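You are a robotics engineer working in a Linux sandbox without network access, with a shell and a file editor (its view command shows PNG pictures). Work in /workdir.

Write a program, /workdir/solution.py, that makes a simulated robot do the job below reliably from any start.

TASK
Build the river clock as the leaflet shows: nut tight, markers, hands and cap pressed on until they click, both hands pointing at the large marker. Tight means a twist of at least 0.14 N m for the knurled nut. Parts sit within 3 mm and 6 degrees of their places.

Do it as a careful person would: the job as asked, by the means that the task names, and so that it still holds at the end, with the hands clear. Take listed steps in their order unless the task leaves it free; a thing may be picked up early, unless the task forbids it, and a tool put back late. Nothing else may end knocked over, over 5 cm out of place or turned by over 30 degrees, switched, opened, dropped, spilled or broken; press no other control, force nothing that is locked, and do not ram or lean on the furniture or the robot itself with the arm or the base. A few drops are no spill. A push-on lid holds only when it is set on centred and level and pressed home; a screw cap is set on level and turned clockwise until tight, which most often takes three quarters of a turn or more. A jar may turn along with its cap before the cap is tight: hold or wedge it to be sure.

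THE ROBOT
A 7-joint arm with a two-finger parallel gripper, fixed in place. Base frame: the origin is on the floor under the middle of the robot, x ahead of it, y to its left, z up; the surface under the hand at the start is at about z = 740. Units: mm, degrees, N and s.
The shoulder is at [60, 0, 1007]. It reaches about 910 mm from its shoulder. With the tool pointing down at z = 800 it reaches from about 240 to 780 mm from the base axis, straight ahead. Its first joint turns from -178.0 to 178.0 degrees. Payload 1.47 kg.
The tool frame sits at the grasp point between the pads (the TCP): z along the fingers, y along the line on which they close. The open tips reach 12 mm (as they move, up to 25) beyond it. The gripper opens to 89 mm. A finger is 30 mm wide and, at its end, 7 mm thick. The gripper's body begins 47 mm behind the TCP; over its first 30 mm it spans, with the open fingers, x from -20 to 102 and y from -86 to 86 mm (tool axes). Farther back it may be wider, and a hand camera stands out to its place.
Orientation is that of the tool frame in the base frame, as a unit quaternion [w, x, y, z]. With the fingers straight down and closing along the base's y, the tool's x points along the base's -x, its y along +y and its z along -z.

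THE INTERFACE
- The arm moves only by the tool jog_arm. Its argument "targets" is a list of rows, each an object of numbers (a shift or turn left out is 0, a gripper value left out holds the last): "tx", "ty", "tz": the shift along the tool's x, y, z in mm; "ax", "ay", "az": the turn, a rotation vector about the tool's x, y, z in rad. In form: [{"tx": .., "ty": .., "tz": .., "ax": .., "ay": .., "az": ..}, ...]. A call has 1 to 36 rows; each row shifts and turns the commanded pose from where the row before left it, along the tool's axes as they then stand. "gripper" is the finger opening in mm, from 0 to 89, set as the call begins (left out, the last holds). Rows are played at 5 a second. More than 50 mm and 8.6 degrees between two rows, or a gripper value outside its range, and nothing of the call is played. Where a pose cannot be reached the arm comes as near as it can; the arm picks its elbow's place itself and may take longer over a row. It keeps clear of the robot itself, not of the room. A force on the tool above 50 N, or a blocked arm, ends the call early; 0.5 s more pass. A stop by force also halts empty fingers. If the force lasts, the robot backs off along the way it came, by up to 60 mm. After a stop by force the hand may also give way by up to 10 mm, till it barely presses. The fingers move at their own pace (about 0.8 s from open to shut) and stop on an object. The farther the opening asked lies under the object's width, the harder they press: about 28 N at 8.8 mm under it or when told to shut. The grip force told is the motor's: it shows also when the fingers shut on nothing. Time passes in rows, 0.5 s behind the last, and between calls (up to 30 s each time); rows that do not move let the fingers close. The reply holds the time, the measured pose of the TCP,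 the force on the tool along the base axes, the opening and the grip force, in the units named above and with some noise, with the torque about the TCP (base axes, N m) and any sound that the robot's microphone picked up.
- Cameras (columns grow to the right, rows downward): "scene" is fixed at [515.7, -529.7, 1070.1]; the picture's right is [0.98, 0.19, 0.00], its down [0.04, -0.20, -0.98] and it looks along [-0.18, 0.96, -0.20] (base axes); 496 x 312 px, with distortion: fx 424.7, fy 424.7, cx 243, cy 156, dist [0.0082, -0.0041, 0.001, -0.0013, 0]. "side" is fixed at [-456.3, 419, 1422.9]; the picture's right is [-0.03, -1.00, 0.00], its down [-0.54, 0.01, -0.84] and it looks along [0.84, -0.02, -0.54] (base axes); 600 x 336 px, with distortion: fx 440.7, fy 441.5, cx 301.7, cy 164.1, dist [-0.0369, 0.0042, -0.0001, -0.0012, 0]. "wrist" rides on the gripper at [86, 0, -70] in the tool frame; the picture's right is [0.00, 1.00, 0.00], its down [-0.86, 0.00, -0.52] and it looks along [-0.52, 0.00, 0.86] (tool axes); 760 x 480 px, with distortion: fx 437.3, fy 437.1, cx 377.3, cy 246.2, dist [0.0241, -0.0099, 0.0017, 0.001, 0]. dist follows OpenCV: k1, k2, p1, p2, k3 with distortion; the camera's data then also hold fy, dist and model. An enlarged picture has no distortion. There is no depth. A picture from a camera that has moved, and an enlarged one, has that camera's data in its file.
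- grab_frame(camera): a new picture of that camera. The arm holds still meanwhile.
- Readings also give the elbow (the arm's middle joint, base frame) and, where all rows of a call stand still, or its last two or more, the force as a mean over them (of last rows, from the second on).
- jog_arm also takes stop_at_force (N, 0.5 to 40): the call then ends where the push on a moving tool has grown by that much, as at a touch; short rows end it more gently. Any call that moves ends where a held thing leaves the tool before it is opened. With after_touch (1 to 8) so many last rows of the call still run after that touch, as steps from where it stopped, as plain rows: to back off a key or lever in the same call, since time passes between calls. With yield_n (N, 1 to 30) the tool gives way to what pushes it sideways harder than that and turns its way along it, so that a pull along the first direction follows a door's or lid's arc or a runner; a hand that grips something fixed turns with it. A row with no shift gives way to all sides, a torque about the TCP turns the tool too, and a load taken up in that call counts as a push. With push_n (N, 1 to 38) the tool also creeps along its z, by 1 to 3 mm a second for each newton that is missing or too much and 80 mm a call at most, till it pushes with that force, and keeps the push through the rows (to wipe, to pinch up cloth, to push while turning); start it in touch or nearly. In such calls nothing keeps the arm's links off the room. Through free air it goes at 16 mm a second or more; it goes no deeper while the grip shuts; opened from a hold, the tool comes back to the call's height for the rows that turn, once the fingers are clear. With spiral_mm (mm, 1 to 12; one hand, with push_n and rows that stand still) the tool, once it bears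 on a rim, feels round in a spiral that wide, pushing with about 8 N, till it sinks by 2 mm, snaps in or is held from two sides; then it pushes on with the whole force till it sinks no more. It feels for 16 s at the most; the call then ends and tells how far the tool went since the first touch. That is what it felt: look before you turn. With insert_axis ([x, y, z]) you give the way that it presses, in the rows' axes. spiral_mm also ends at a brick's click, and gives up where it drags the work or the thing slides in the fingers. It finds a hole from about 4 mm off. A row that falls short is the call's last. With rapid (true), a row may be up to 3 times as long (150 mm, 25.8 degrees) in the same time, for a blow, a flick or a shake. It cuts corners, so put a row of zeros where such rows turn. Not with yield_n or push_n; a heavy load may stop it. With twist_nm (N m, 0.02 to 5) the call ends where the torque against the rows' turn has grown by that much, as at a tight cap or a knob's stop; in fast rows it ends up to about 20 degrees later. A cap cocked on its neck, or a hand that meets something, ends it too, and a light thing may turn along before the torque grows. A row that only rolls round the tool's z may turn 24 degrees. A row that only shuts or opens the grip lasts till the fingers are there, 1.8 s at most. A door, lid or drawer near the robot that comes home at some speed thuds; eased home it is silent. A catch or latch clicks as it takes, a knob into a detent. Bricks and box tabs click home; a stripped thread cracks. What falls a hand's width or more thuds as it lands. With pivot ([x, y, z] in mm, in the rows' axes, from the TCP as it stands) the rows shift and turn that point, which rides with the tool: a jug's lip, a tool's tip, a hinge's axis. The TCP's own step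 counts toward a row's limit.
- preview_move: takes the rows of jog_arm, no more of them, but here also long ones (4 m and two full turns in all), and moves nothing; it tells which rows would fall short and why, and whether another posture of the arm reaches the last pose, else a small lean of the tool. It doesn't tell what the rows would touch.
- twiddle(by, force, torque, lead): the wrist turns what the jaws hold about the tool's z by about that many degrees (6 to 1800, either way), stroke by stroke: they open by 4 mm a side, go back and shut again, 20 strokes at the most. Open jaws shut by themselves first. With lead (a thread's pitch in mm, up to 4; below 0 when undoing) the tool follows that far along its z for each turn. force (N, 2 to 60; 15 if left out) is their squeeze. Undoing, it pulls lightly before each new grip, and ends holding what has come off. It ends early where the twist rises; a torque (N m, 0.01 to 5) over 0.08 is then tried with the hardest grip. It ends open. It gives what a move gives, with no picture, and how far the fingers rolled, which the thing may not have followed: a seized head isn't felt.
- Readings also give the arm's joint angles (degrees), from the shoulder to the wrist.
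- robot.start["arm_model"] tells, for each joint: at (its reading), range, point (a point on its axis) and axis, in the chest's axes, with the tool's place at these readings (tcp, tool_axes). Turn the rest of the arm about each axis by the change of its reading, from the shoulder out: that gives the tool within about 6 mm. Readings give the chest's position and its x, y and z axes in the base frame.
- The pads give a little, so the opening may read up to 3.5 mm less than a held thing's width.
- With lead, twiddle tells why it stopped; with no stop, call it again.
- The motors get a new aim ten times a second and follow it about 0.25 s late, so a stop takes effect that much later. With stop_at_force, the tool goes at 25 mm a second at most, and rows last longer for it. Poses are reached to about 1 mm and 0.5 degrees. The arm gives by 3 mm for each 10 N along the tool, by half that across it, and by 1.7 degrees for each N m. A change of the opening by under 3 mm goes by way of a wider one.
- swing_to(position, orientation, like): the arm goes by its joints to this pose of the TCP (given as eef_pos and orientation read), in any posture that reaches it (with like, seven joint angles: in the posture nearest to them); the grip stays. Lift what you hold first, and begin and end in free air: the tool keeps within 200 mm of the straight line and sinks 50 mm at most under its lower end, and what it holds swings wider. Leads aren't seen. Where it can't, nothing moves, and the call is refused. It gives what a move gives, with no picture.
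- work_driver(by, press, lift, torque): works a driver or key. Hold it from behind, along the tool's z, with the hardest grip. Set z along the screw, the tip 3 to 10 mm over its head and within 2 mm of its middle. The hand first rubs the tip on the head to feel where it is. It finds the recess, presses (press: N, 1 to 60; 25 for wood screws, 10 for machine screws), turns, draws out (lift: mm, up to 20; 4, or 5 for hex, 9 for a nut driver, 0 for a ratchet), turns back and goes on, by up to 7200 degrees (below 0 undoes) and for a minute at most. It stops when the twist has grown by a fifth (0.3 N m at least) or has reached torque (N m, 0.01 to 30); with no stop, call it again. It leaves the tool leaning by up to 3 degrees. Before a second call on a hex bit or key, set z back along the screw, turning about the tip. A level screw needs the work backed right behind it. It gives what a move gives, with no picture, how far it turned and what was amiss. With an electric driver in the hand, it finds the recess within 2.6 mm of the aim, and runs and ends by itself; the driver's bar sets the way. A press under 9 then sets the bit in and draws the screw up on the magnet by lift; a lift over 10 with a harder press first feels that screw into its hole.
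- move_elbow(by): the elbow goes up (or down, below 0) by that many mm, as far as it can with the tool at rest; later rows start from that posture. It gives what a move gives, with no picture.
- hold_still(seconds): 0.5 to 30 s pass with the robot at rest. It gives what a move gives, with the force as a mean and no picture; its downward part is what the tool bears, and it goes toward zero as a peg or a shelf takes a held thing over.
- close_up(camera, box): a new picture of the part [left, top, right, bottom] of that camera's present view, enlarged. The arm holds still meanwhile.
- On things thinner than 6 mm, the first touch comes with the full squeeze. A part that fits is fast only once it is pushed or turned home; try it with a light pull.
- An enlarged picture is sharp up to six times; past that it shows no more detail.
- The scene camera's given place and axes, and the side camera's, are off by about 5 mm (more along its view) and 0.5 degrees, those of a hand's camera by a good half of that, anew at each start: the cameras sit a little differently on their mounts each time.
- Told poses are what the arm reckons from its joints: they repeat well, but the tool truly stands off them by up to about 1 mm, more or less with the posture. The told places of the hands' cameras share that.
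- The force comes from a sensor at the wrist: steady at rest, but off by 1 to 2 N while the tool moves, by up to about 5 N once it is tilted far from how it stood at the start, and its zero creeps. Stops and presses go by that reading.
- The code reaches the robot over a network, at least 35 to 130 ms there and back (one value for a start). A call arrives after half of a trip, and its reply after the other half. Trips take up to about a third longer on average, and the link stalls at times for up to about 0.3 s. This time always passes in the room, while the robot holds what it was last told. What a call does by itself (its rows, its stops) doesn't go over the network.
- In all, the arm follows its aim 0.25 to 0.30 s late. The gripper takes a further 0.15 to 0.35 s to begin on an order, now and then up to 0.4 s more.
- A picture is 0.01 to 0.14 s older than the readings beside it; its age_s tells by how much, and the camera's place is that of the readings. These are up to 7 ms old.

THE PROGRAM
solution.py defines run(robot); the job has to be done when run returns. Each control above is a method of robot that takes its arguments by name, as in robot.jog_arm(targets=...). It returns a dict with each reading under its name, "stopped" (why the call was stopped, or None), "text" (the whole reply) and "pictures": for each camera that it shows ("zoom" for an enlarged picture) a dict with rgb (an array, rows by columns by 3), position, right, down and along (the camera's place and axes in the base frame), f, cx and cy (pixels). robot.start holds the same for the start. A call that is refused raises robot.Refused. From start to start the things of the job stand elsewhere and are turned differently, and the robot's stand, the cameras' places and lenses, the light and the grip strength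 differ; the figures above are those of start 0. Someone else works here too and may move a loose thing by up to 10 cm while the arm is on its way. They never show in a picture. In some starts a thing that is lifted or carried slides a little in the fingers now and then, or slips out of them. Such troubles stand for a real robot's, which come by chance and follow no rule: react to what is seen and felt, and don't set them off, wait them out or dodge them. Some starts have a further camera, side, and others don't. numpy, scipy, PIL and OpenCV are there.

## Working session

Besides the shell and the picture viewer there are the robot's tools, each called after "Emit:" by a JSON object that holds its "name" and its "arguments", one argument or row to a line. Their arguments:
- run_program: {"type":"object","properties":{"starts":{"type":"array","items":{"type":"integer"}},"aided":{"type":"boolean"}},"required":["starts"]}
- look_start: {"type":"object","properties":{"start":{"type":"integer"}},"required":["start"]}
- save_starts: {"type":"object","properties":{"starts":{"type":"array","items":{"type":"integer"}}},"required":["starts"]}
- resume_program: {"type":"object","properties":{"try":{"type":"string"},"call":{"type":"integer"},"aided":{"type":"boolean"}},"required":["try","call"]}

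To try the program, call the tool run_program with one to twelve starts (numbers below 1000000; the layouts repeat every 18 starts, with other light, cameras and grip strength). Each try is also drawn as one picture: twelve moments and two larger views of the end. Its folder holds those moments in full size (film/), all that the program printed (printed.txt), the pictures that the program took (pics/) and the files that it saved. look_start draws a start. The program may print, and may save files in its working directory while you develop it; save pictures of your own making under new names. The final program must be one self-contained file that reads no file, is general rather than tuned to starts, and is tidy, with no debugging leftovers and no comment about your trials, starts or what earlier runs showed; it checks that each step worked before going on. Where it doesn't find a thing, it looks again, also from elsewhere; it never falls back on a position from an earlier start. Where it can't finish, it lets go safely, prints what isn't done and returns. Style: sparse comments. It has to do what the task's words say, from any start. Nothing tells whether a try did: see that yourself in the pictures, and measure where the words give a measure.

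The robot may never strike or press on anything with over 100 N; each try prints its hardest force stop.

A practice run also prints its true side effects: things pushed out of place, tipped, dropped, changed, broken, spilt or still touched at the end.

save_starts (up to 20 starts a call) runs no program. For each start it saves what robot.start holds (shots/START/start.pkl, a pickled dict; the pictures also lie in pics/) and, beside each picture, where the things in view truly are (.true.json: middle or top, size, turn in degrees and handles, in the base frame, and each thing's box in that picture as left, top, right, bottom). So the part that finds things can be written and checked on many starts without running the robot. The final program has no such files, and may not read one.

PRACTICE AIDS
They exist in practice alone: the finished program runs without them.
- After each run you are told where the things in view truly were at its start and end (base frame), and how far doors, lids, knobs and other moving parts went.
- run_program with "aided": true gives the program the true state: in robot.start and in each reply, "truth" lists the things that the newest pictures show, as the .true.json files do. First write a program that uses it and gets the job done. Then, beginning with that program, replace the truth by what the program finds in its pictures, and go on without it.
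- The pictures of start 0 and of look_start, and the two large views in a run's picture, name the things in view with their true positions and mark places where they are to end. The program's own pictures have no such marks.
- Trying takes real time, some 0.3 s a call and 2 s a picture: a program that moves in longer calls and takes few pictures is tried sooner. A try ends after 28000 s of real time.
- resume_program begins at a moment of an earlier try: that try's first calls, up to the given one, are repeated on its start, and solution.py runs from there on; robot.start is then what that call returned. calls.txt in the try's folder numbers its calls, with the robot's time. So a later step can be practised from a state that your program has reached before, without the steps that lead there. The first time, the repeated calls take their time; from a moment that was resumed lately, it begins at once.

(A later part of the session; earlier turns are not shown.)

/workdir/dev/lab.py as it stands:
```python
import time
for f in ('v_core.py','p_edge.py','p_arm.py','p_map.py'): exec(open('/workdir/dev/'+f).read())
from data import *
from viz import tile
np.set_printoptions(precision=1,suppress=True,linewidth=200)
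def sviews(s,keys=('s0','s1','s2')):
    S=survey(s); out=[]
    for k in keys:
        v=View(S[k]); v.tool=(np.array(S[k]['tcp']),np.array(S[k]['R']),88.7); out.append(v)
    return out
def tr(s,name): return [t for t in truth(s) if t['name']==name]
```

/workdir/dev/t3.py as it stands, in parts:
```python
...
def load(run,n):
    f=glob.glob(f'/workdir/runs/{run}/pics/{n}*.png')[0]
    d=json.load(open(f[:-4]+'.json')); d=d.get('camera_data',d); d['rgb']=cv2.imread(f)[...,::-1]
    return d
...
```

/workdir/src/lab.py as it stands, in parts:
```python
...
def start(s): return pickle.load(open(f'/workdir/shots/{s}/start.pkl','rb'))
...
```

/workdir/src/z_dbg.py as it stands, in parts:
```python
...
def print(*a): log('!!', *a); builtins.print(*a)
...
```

```bash
cd /workdir/src; cat z_dbg.py x2.py t18.py lab.py ed.py show.py b.sh l.sh
```

```text
import builtins, pickle, sys, time as _time
_log = open('log.txt', 'w')
_STD = ('time','eef_pos','orientation','wrist_force','torque','grip_width','grip_force','joint angles','elbow','chest position','chest axes','mean force',"joints allow a turn about the tool's z of")
np.set_printoptions(precision=2, suppress=True, linewidth=200)
JOINTS = False
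def log(*a):
    builtins.print(*a, file=_log); _log.flush()
def _f(v, n=1): return ','.join('%.*f' % (n, x) for x in v)
def short(l):
    return l.replace('the force on the tool changed by as much as was asked', 'TOUCH').replace("; the commanded pose now lies on the row's line, as far along as the tool got", '')
_read = Arm.read; CALLS = [-1]
def _traced(a, r):
    _read(a, r); CALLS[0] += 1
    fr = sys._getframe(1); names = []
    while fr and len(names) < 3 and fr.f_code.co_name not in ('run', '<module>'):
        if fr.f_code.co_name not in ('jog', 'move', 'rise', 'wrapped'): names.append(fr.f_code.co_name)
        fr = fr.f_back
    d = (a.pos - a.aim[0]).round(1) if hasattr(a, 'aim') else ''
    log(' #%d %.0f' % (CALLS[0], r['time']), '<'.join(names[:2]), _f(a.pos), 'y%.1f,%.1f' % tuple(wrap(np.array(yaw_and_lean(a.axes)))), 'd', _f(d), 'F', _f(a.force), 'T', _f(a.torque, 2), 'w', r['grip_width'], round(r['grip_force']),
        *(['j', _f(r['joint angles'], 0)] if JOINTS else []), *[short(l) for l in r['text'].split('\n') if l.split(':')[0] not in _STD])
Arm.read = _traced
TRUTH = {}
class _Spy:
    def __init__(self, robot): self.r = robot; self.start = robot.start; self.Refused = robot.Refused
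    def __getattr__(self, name):
        def call(**k):
            r = getattr(self.r, name)(**k)
            if name == 'preview_move': CALLS[0] += 1; log('preview', r['text'][:600].replace('\n', ' | '), list(r))
            if name in ('grab_frame', 'close_up'): CALLS[0] += 1; TRUTH['last'] = r.get('truth', [])
            return r
        return call
_init = Arm.__init__
Arm.__init__ = lambda self, robot: _init(self, _Spy(robot))
def pack(v):
    return dict(pic=dict(rgb=v.rgb.astype(np.uint8), position=v.told[0], right=v.told[1][:, 0], down=v.told[1][:, 1], along=v.told[1][:, 2], f=v.f[0], fy=v.f[1], cx=v.c[0], cy=v.c[1], dist=v.dist), tool=v.tool)
_kept = open('keep.pkl', 'wb')
def keep(name, bench, views, **more):
    pickle.dump(dict(name=name, views=[pack(v) for v in views], mount=bench.arm.mount, colour=bench.colour, truth=TRUTH.get('last'),
                     things=[(t.kind, t.pos, t.axes, t.fitted) for t in bench.things], **more), _kept); _kept.flush()
def spy(bench, P, half, cam='scene'):
    robot = bench.arm.robot
    v = View(robot.start['pictures'][cam] if cam in robot.start['pictures'] else robot.grab_frame(camera=cam)['pictures'][cam], None, np.zeros(6))
    u = v.project(np.array(P, float)); h = half * v.scale(np.array(P, float)); w = h * v.size[0] / v.size[1]
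    return View(robot.close_up(camera=cam, box=[int(max(0, u[0] - w)), int(max(0, u[1] - h)), int(min(v.size[0], u[0] + w)), int(min(v.size[1], u[1] + h))])['pictures']['zoom'], None, np.zeros(6))
def show_things(b):
    for t in b.things: log('   ', t.kind, _f(t.pos), 'yaw %.1f' % t.yaw, '' if t.standing else 'AXIS ' + _f(t.axes[:, 2], 2), 'fitted' * t.fitted)
def after(cls, name, then):
    f = getattr(cls, name)
    def wrapped(self, *a, **k):
        t = _time.process_time(); r = f(self, *a, **k); then(self, r, _time.process_time() - t, *a, **k); return r
    setattr(cls, name, wrapped)
NAMES = {'face': 'clock face', 'movement': 'clock movement', 'nut': 'knurled nut', 'cap': 'center cap', 'small marker': 'small hour marker', 'large marker': 'large hour marker'}
def true_near(kind, pos):
    T = [t for t in TRUTH.get('last') or [] if t['name'] == NAMES.get(kind, kind)]
    if not T: return ''
    t = min(T, key=lambda t: np.linalg.norm(np.array(t['centre']) - pos))
    p = np.array(t['centre'], float) - {'hour hand': 15, 'minute hand': 22, 'face': 5.5}.get(kind, 0) * heading(t['yaw'] + 90); p[2] = t['foot_top_z'][0]
    return 'TRUE-est %s yaw %s tilt %s' % (_f(p - pos), t['yaw'], t['tilt'])
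def _tilt(axes): return math.degrees(math.acos(min(1, abs(axes[2, 2]))))
after(Bench, 'map_parts', lambda b, r, t, s: (log('parts %.1fs' % t), show_things(b), keep('survey', b, s.views)))
after(Bench, 'fit_dots', lambda b, r, t, f, s, **a: (log('* face', r, _f(f.pos, 2), '%.2f' % f.yaw, [len(x[1]) for x in s], true_near('face', f.pos), *(['mount', _f(b.arm.mount, 3)] if a else []))))
after(Handler, 'locate', lambda b, r, t, th, v: (log('* locate', r, th.kind, _f(th.pos), '%.1f' % th.yaw, 'axis', _f(th.axes[:, 2]), true_near(th.kind, th.pos)), keep('locate ' + th.kind, b, v, guess=(th.pos, th.axes))))
def _hold(b, r, t):
    a, h = b.arm, b.held; view, fit = r; pos = a.pos + a.axes @ h.pos
    log('* hold', h.kind, _f(h.pos), 'fit', _f((fit.pos - pos) @ a.axes), 'turn', _f(np.degrees(Rotation.from_matrix(a.axes.T @ fit.axes @ h.axes.T).as_rotvec())), '%.2f' % fit.share, true_near(h.kind, pos))
    keep('hold ' + h.kind, b, [view], held=(h.pos, h.axes))
after(Handler, 'check_hold', _hold)
def _sight(b, pinch):
    a = b.arm; views = [a.look()] + [a.enlarge(np.array([377, v]), np.array([127, 80])) for v in (80, 220, 400)]
    pos, axes = pinch.pose(np.zeros(3), np.eye(3)); p0 = a.pos - a.axes @ (pos @ axes)
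    t = [t for t in TRUTH['last'] if t['name'] == 'clock face'][0]; p = np.array(t['centre'], float) - 5.5 * heading(t['yaw'] + 90) - 7 * UP
    log('* held face', pinch.angle, pinch.side, 'true offset', _f((p - p0) @ a.axes), t['yaw'], t['tilt'])
    keep('heldface', b, views, pinch=(pinch.angle, pinch.side))
    return Fit(p, rot_z(t['yaw']), 1), Fit(b.one('movement').pos, None, 1), views
Job.sight_held_face = _sight
after(Job, 'look_at_shaft', lambda b, r, t, *a: log('* shaft', _f(b.one('movement').pos, 2), '%.2f' % r, true_near('movement', b.one('movement').pos)))
after(Job, 'check_seated', lambda b, r, t, th, foot, yaw=None: log('* seated', th.kind, _f(r.pos - foot), '%.1f' % wrap(bearing(r.axes[:, 0]) - (yaw or 0)), '%.2f' % r.share, true_near(th.kind, foot)))
after(Job, 'rank_pinches', lambda b, r, t: log('* pinches %.1fs' % t, [(p.angle, p.side) for p, _ in r[:8]]))
after(Handler, 'lower', lambda b, r, t, *a, **k: log('* lowered %.1f' % r, b.arm.sounds))
after(Job, 'prepare', lambda b, r, t: log('* jig', _f(b.one('jig').pos, 2), '%.2f' % b.one('jig').yaw))
def print(*a): log('!!', *a); builtins.print(*a)
_close_ups = Bench.close_ups
def _cu(b, *a):
    v = _close_ups(b, *a); name = sys._getframe(1).f_code.co_name
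    if name != 'inspect': keep(name, b, v)
    return v
Bench.close_ups = _cu
def rim_gradients(views, angles, slopes):
    """Changes of tone along and across the rim, on a fan of rays in the plane of the pinch; later views take over."""
    rays = np.stack(np.broadcast_arrays(np.sin(angles)[:, None], slopes, np.cos(angles)[:, None]), -1) @ views[0].tool[1].T
    gradients = np.zeros((2, *rays.shape), np.float32)
    for view in views:
        pixels = view.project(view.pos + 100 * rays)
        seen = view.inside(pixels, 4)
        gradients[:, seen] = np.array(np.gradient(view.sample(pixels, view.tone), axis=(0, 1)))[:, seen]
    return gradients


def sight_rim(views, pos, axes):
    """The pose of a pinched face near the given one, from how thick its rim looks and from the marks on it."""
    tool, angles, slopes = views[0].tool[1], np.arange(-1.04, -.02, .0008), np.arange(-.12, .12, .0005)
    along, across = rim_gradients(views, angles, slopes)

    def strength(gradient, size):
        return np.linalg.norm(ndimage.uniform_filter1d(gradient, size, axis=0), axis=-1) ** .5

    left, marks, right = (strength(along[:, np.abs(slopes - s) < .015].mean(1), 3) for s in (-.1, 0, .1))
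    x, z, turn = (a.ravel() for a in np.meshgrid(np.arange(-9, 7, .4), np.arange(-6, 15, .4), np.arange(-10, 10.1, .4)))
    # Places in the plane are complex numbers: the tool's z and x, from the camera.
    plane = tool[:, 2] + 1j * tool[:, 0]
    centre, flat = (pos - views[0].pos) @ plane + z + 1j * x, -axes[:, 1] @ plane * np.exp(1j * np.radians(turn))
    score = -PR * (turn / 10) ** 2
    bands, halves = np.flatnonzero((angles > -.56) & (angles < TOP))[::25], np.arange(.035, .08, .0001)
    lines = np.arange(-.04, .04, .00025)[:, None, None] + halves[:, None] * np.array([-1, -.893, .893, 1])
    for angle, edges in zip(angles[bands], strength(across, 15)[bands]):
        c, n = centre * np.exp(-1j * angle), flat * np.exp(-1j * angle)
        to_flat = (n.real < -.2) * ((c * n.conj()).real + 73.2) / np.minimum(n.real, -.2)
        depth = np.maximum(c.real - np.sqrt(np.maximum(84.2 ** 2 - c.imag ** 2, 0)), to_flat)
        score += np.interp(TH / depth, halves, np.interp(lines, slopes, edges).mean(2).max(0)) * W / len(bands)
    for mark in (3.8, 28.6, 180.7, 211.7, 240.5, 299.5):
        out = flat * np.exp(1j * math.radians(mark - 270) * (axes[:, 2] @ tool[:, 1]))
        score += np.interp(np.angle(centre + 85 * out), angles, marks, 0, 0) * ((centre * out.conj()).real < -100)
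    for side in (-1, 1):
        out = np.exp(1j * (np.angle(centre) + side * np.arccos(-85 / np.abs(centre))))
        cut = np.abs(np.angle(out / flat)) < math.radians(29.5)
        corner = np.max([side * np.angle(centre + 85 * flat * np.exp(1j * math.radians(a))) for a in (-29.5, 29.5)], 0)
        score += 2 * np.interp(np.where(cut, side * corner, np.angle(centre + 85 * out)), angles, np.minimum(marks - np.minimum(left, right), CAP), 0, 0)
    best = score.argmax()
    return pos + tool @ [x[best], 0, z[best]], rot(tool[:, 1], turn[best]) @ axes
from lab import *
np.set_printoptions(precision=1)
exec(open('x2.py').read())
D=[]
for n,Vs,pi,pos,axes,p,yaw in pickle.load(open('/tmp/held.pkl','rb')):
    V=[]
    for d in Vs:
        v=View.__new__(View); v.__dict__.update(d); v.rgb=v.rgb.astype(np.float32); v.tone=cv2.GaussianBlur(np.log(v.rgb+20),(0,0),.8); v.size=np.array(v.rgb.shape[1::-1]); V.append(v)
    D.append((n,V,pi,pos,axes,p,yaw))

for W,PR,CAP,TOP,TH in eval(sys.argv[1]):
  out=[]
  for n,V,pi,pos,axes,p,yaw in D:
    P,A=sight_rim(V,pos,axes); tool=V[0].tool[1]
    out.append('%.1f,%.1f,%.0f'%(*((P-p)@tool)[::2],wrap(bearing(A[:,0])-yaw)))
  print(W,PR,CAP,TOP,TH,'|',*out)
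import time, pickle, glob, sys
for f in ('a_core','b_edge','c_map','d_parts','e_arm','f_bench','g_face','h_job'):
    if glob.glob('/workdir/src/%s.py'%f): exec(compile(open('/workdir/src/%s.py'%f).read(),f,'exec'))
sys.path.append('/workdir/dev')
from data import survey as old_survey, truth as old_truth
from viz import tile
np.set_printoptions(precision=1,suppress=True,linewidth=200)
def sviews(s,keys=('s0','s1','s2')):
    S=old_survey(s)
    return [View(S[k],(np.array(S[k]['tcp']),np.array(S[k]['R']),88.7),np.zeros(6)) for k in keys]
def start(s): return pickle.load(open(f'/workdir/shots/{s}/start.pkl','rb'))
def foot(t):
    p=np.array(t['centre'],float); p[2]=t['foot_top_z'][0]
    return p-{'hour hand':15,'minute hand':22,'clock face':5.5}.get(t['name'],0)*heading(t['yaw']+90)
def rundir(r):
    g=sorted(glob.glob('/workdir/runs/*' if r is None else '/workdir/runs/%s'%r)); return g[-1]
def kept(r=None):
    f=open(rundir(r)+'/keep.pkl','rb'); out=[]
    while True:
        try: k=pickle.load(f)
        except Exception: return out
        out.append(k)
def views_of(k): return [View(v['pic'],v['tool'],k['mount'] if v['tool'] is not None else np.zeros(6)) for v in k['views']]
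def small(rgb,w,text='',gamma=.7):
    im=(255*(np.asarray(rgb)[...,::-1]/255.)**gamma).astype(np.uint8)
    im=cv2.resize(im,(w,int(w*im.shape[0]/im.shape[1])),interpolation=cv2.INTER_AREA); cv2.putText(im,text,(4,14),0,.5,(0,255,255),1); return im
def drawn(v,edges,colour=(0,255,0)):
    im=v.rgb.astype(np.uint8).copy()
    for u in v.project(edges[:,:3]): cv2.circle(im,(int(u[0]*8),int(u[1]*8)),12,colour,-1,cv2.LINE_AA,3)
    return im
def bench_of(k,s=0):
    b=(Job if 'Job' in globals() else Bench).__new__(Job if 'Job' in globals() else Bench); b.things=[]; b.colour=k['colour']; b.held=None; b.surveys=1
    for kind,p,a,f in k['things']: t=Thing(kind,p,a); t.fitted=f; b.things.append(t)
    return b
import json
def pic_view(run,n,width=6,mount=np.zeros(6)):
    f=sorted(glob.glob(rundir(run)+'/pics/%s*.png'%n))[-1]; p=json.load(open(f[:-4]+'.json')); p['rgb']=cv2.imread(f)[...,::-1]
    v=View(p,None,mount); axes=v.told[1]@np.array([[0,1,0],[-.856,0,-.517],[-.517,0,.856]])
    v.tool=(v.told[0]-axes@[86,0,-70],axes,width); return v
def sub(f,a,b):
    s=open(f).read(); assert s.count(a)==1,(f,a,s.count(a)); open(f,'w').write(s.replace(a,b))
def method(f,name,text,indent='    '):
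    """replace a def (method or function) by text"""
    import re
    s=open(f).read(); m=re.search(r'^%sdef %s\(.*?(?=^\n*%s\S|^\n*\S|\Z)'%(indent,name,'' if False else indent+'(?=def |@)' if indent else ''),s[0:],re.S|re.M) if False else None
    lines=s.split('\n'); i=[k for k,l in enumerate(lines) if l.startswith(indent+'def '+name+'(')]; assert len(i)==1,(name,i); i=i[0]; j=i+1
    while j<len(lines) and (not lines[j].strip() or lines[j].startswith(indent+' ')): j+=1
    while not lines[j-1].strip(): j-=1
    open(f,'w').write('\n'.join(lines[:i]+(text.strip('\n').split('\n') if text else [])+lines[j+(0 if text else 1):]))
from lab import *
a=sys.argv[1:]; o=dict(cols=3,w=520,run=None,gamma=.7)
while a and '=' in a[0]:
    k,v=a.pop(0).split('='); o[k]=v if k=='run' else eval(v)
K=kept(o['run']); ims=[]
for n in a:
    if n[0].isdigit(): ims.append(small(cv2.imread(sorted(glob.glob(rundir(o['run'])+'/pics/%s*.png'%n))[-1])[...,::-1],o['w'],n,o['gamma']))
    else:
        name,_,idx=n.partition(':'); ks=[k for k in K if k['name'].startswith(name)]
        for k in (ks if not idx else [ks[int(idx)]]): ims+=[small(v['pic']['rgb'],o['w'],k['name'],o['gamma']) for v in k['views']]
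cv2.imwrite('/workdir/m1.png',tile(ims,o['cols']))
#!/bin/bash
cd /workdir/src; cat a_core.py b_edge.py c_map.py d_parts.py e_arm.py f_bench.py g_face.py $(ls h_job.py 2>/dev/null) "$@" > ../solution.py; python3 -m py_compile ../solution.py
#!/bin/bash
cd /workdir; d=$(ls -d runs/* | tail -1); echo $d; cut -c1-${1:-200} $d/log.txt
```

View /workdir/start0/pics/000_scene.png

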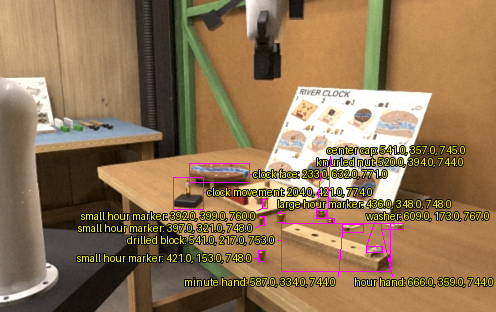

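```bash
cd /workdir; ls runs | tail -30; ls runs/028_start108; grep -n "thread_face\|held face\|\* face" runs/028_start108/log.txt | cut -c1-220 | head -30; grep -n "thread_face\|held face\|\* face" runs/028_start140/log.txt | cut -c1-220 | head -20
```

```text
014_start0
015_start0
016_start0
017_start0
018_start0
019_start0
020_start0
021_start0
022_start0
022_start9
023_start14
023_start15
023_start16
023_start22
023_start9
024_start21
024_start23
024_start30
028_start108
028_start109
028_start110
028_start115
028_start116
028_start118
028_start119
028_start121
028_start124
028_start140
028_start148
028_start21
calls.txt
film
film.png
keep.pkl
log.txt
pics
printed.txt
solution.py
11:* face True 231.24,626.95,764.00 -24.02 [8, 8, 8, 8] TRUE-est -0.5,0.0,-0.0 yaw -24.0 tilt 0 mount 2.157,1.888,3.973,-0.243,0.224,-0.306
63:* face True 230.99,627.20,763.89 -24.03 [8] TRUE-est -0.2,-0.2,0.1 yaw -24.0 tilt 0
69:* face True 230.58,626.61,763.03 -23.93 [8] TRUE-est 0.2,0.4,1.0 yaw -24.0 tilt 0
78:* held face 240 -1 true offset -1.4,0.2,4.9 -44.0 1
79: #76 121 thread_face<seat_face 298.2,455.6,833.8 y7.6,90.0 d -0.4,-0.0,-0.6 F 0.5,-0.2,-2.2 T -0.08,0.17,0.01 w 14.1 28
80: #77 123 thread_face<seat_face 300.4,456.5,815.5 y-74.9,0.6 d -0.2,0.3,1.8 F -0.1,-0.4,-2.1 T -0.08,0.16,0.04 w 14.1 28 stopped in row 8: TOUCH
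81: #78 124 grip<thread_face 300.4,456.5,816.0 y-74.1,4.8 d 0.0,0.0,0.5 F -0.1,-0.3,-1.0 T 0.00,-0.01,0.05 w 22.9 0
82: #79 127 thread_face<seat_face 261.2,445.8,817.4 y-74.5,1.4 d -0.4,0.1,0.5 F -0.2,-0.2,0.2 T 0.02,-0.03,0.01 w 22.9 0
83: #80 128 thread_face<seat_face 255.8,443.7,909.2 y-74.2,1.7 d -0.0,-0.5,0.3 F -0.2,0.1,0.2 T -0.01,-0.04,-0.04 w 22.9 0
88:* face False 378.37,491.58,769.43 -38.98 [8] TRUE-est 0.2,1.2,-1.4 yaw -39.0 tilt 3
90:* face False 378.37,493.58,769.43 -40.48 [8] TRUE-est 0.2,-0.8,-1.4 yaw -39.0 tilt 3
92:* face False 379.37,490.58,769.43 -38.98 [8] TRUE-est -0.8,2.2,-1.4 yaw -39.0 tilt 3
117:* face False 377.61,491.87,764.00 140.31 [7] TRUE-est 0.9,0.9,4.0 yaw -39.0 tilt 3
119:* face False 376.61,494.87,764.00 140.31 [7] TRUE-est 1.9,-2.1,4.0 yaw -39.0 tilt 3
121:* face False 381.61,489.87,764.00 140.31 [8] TRUE-est -3.1,2.9,4.0 yaw -39.0 tilt 3
146:* face False 377.61,491.87,764.00 140.31 [7] TRUE-est 0.9,0.9,4.0 yaw -39.0 tilt 3
148:* face False 376.61,493.87,764.00 140.31 [7] TRUE-est 1.9,-1.1,4.0 yaw -39.0 tilt 3
150:* face False 380.61,489.87,764.00 140.31 [7] TRUE-est -2.1,2.9,4.0 yaw -39.0 tilt 3
12:* face True 175.64,560.57,764.01 -14.94 [8, 8, 8, 8] TRUE-est 0.9,0.1,-0.0 yaw -15.0 tilt 0 mount -0.015,0.581,0.424,-0.428,0.056,0.517
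51:* face True 175.62,560.55,763.63 -14.93 [8] TRUE-est 1.0,0.1,0.4 yaw -15.0 tilt 0
57:* face True 174.90,560.42,763.70 -14.92 [8] TRUE-est 1.7,0.3,0.3 yaw -15.0 tilt 0
66:* held face 240 -1 true offset -0.6,0.6,4.5 -44.0 1
67: #65 121 thread_face<seat_face 225.8,386.1,834.7 y90.0,90.0 d -0.4,0.1,0.3 F 0.9,-1.0,-3.6 T -0.03,-0.03,0.14 w 14.1 25
68: #66 123 thread_face<seat_face 228.3,386.3,813.3 y-74.4,3.0 d 0.1,-0.2,-0.4 F 0.7,-1.2,-3.3 T -0.01,0.04,0.18 w 14.1 24
69: #67 124 grip<thread_face 228.3,386.4,813.4 y-74.9,0.6 d 0.1,-0.1,-0.3 F 1.0,-1.1,-2.0 T 0.08,-0.14,0.18 w 22.7 0
70: #68 127 thread_face<seat_face 188.9,375.4,817.1 y-75.4,-2.2 d -0.3,-0.7,0.3 F 1.0,-1.3,-1.4 T 0.10,-0.15,0.19 w 22.7 0
71: #69 129 thread_face<seat_face 183.4,374.0,908.9 y-75.4,-2.2 d -0.0,-0.5,0.1 F 1.2,-1.3,-1.6 T 0.12,-0.19,0.21 w 22.7 0
76:* face True 307.42,422.02,769.65 -41.48 [8] TRUE-est 0.9,-0.1,0.3 yaw -42.0 tilt 0
181:* face True 307.23,420.69,769.94 -44.68 [8] TRUE-est 0.9,0.4,0.1 yaw -45.0 tilt 0
206:* face True 307.29,420.52,769.78 -44.38 [8] TRUE-est 0.9,0.5,0.2 yaw -44.0 tilt 0
226:* face True 306.99,420.67,769.73 -44.36 [8] TRUE-est 1.2,0.4,0.3 yaw -44.0 tilt 0
251:* face True 307.29,421.02,769.78 -44.44 [8] TRUE-est 0.9,0.0,0.2 yaw -44.0 tilt 0
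271:* face True 307.20,420.85,769.82 -44.32 [8] TRUE-est 1.0,0.2,0.2 yaw -44.0 tilt 0
```

```bash
cd /workdir/src; python3 t18.py "[(20,.1,.2,-.1,7.05)]"; cd ..; for s in 108 109 110 115 116 118 119 121 124 140 148 21; do echo "== $s"; grep "held face\|\* shaft\|\* seated\|lowered" runs/028_start$s/log.txt | cut -c1-110 | head -$([ $s = 140 -o $s = 21 ] && echo 30 || echo 1); done
```

```text
20 0.1 0.2 -0.1 7.05 | 0.0,-0.1,0 -0.8,-0.7,0 -0.3,-0.4,1 -0.0,0.2,-0 0.5,-0.3,-1 0.1,-1.1,1 1.0,0.9,0 0.5,-0.1,0 0.5,-2.4,-0 -0.4,-0.5,-0 -1.1,0.1,-0 -2.4,2.3,-1
== 108
* lowered 0.1 
== 109
* lowered -0.7 
== 110
* lowered -1.1 
== 115
* lowered -0.4 
== 116
* lowered -0.8 
== 118
* lowered -1.1 
== 119
* lowered -0.6 
== 121
* lowered -1.6 
== 124
* lowered 0.3 
== 140
* lowered -0.6 
* held face 240 -1 true offset -0.6,0.6,4.5 -44.0 1
* shaft 307.10,421.33,751.36 0.84 TRUE-est 0.9,0.7,0.6 yaw 45.0 tilt 0
* lowered 2.8 
* shaft 307.23,421.44,751.36 0.76 TRUE-est 0.8,0.6,0.6 yaw 45.0 tilt 0
* lowered 0.5 
* shaft 306.98,420.90,751.36 0.64 TRUE-est 1.0,0.1,0.6 yaw 44.0 tilt 0
* lowered -0.5 snap
* seated small marker 0.2,0.2,-1.1 0.0 0.71 TRUE-est 0.7,-0.1,-0.9 yaw -74.0 tilt 0
* lowered -0.5 snap
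* seated small marker 0.0,0.5,-0.3 0.0 0.68 TRUE-est 0.1,-0.2,-0.8 yaw 111.0 tilt 0
* lowered -0.8 snap
* seated small marker 0.2,0.2,-0.8 0.0 0.67 TRUE-est 1.3,-0.0,-0.7 yaw -111.0 tilt 0
* lowered -0.0 snap
* seated large marker 0.3,0.2,-0.2 0.0 0.66 TRUE-est 0.3,-0.3,-0.8 yaw -143.0 tilt 0
* shaft 307.00,420.91,751.36 0.67 TRUE-est 0.0,0.1,0.6 yaw 44.0 tilt 0
* lowered -0.3 
* lowered 0.5 snap
* seated hour hand -0.1,0.0,0.5 -0.8 0.82 TRUE-est 0.4,0.5,0.1 yaw -45.0 tilt 0
* shaft 307.11,420.90,751.36 0.76 TRUE-est 0.9,0.1,0.6 yaw 44.0 tilt 0
* lowered 1.2 snap
* seated minute hand -0.2,0.0,0.8 0.3 0.81 TRUE-est 0.6,0.3,0.1 yaw -44.0 tilt 0
* shaft 307.21,420.86,751.36 0.84 TRUE-est -0.2,0.1,0.6 yaw 44.0 tilt 0
* lowered 2.6 snap
* seated cap -0.5,-0.1,1.1 0.0 0.84 TRUE-est -0.2,0.1,0.1 yaw -127.0 tilt 0
== 148
* lowered 5.0 
== 21
* lowered 0.5 
* held face 280 1 true offset 0.6,-1.7,-0.7 -45.0 1
* shaft 486.68,385.11,751.11 0.81 TRUE-est -1.7,-0.1,0.9 yaw -45.0 tilt 0
* lowered 3.8 
* shaft 486.78,385.22,751.11 0.74 TRUE-est -1.8,-0.2,0.9 yaw -45.0 tilt 0
* lowered 1.0 
* shaft 485.84,385.01,751.11 0.74 TRUE-est -1.8,1.0,0.9 yaw -46.0 tilt 0
* lowered 0.2 snap
* seated small marker 0.2,-0.2,-0.6 0.0 0.72 TRUE-est -0.7,0.3,-0.6 yaw -165.0 tilt 0
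* lowered -0.2 snap
* seated small marker 0.3,0.4,-0.1 0.0 0.67 TRUE-est -0.8,0.6,-0.7 yaw 37.0 tilt 0
* lowered -0.6 snap
* seated small marker -0.1,-0.2,-0.9 0.0 0.72 TRUE-est -1.8,0.0,-0.7 yaw 53.0 tilt 0
* lowered -0.2 snap
* seated large marker 0.2,0.3,-0.1 0.0 0.64 TRUE-est -1.8,1.2,-0.7 yaw 55.0 tilt 0
* shaft 486.19,384.61,751.11 0.71 TRUE-est -2.2,0.4,0.9 yaw -46.0 tilt 0
* lowered 1.2 snap
* seated hour hand -0.2,0.1,1.2 0.3 0.79 TRUE-est -2.2,1.2,0.4 yaw -47.0 tilt 0
* shaft 485.79,384.58,751.11 0.75 TRUE-est -1.8,0.4,0.9 yaw -46.0 tilt 0
* lowered 0.9 snap
* seated minute hand 0.1,-0.0,1.2 -0.1 0.82 TRUE-est -0.9,0.4,0.4 yaw -47.0 tilt 0
* shaft 486.00,384.37,751.11 0.67 TRUE-est -2.0,0.6,0.9 yaw -46.0 tilt 0
* lowered 2.3 snap
* seated cap -0.3,-0.2,1.0 0.0 0.97 TRUE-est -2.0,0.6,0.4 yaw 136.0 tilt 0
```

```bash
cd /workdir; sed -n 64,90p runs/028_start124/log.txt | cut -c1-210; python3 - <<'E'
import pickle
s=pickle.load(open('/workdir/shots/100/start.pkl','rb')); print(s['arm_model']['range'])
E
```

```text
 #61 102 thread_face<seat_face 363.2,455.2,833.6 y52.6,90.1 d -0.0,0.5,-0.4 F -0.2,1.3,0.5 T -0.11,0.59,-0.20 w 14.1 28
 #62 105 thread_face<seat_face 365.5,455.3,816.0 y-76.5,-10.4 d 0.3,0.1,2.7 F 0.4,1.4,0.7 T -0.15,0.57,-0.20 w 14.1 28 stopped in row 9: TOUCH
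!! face: the face does not go on the shaft
!! Stopped: stuck on its side. Not done: face, washer, nut, marker at 3, marker at 6, marker at 9, marker at 12, hour hand, minute hand, cap.
[[-175.0, 175.0], [-116.0, 118.0], [-175.0, 175.0], [-3.0, 181.0], [-175.0, 175.0], [-95.0, 178.0], [-175.0, 175.0]]
```

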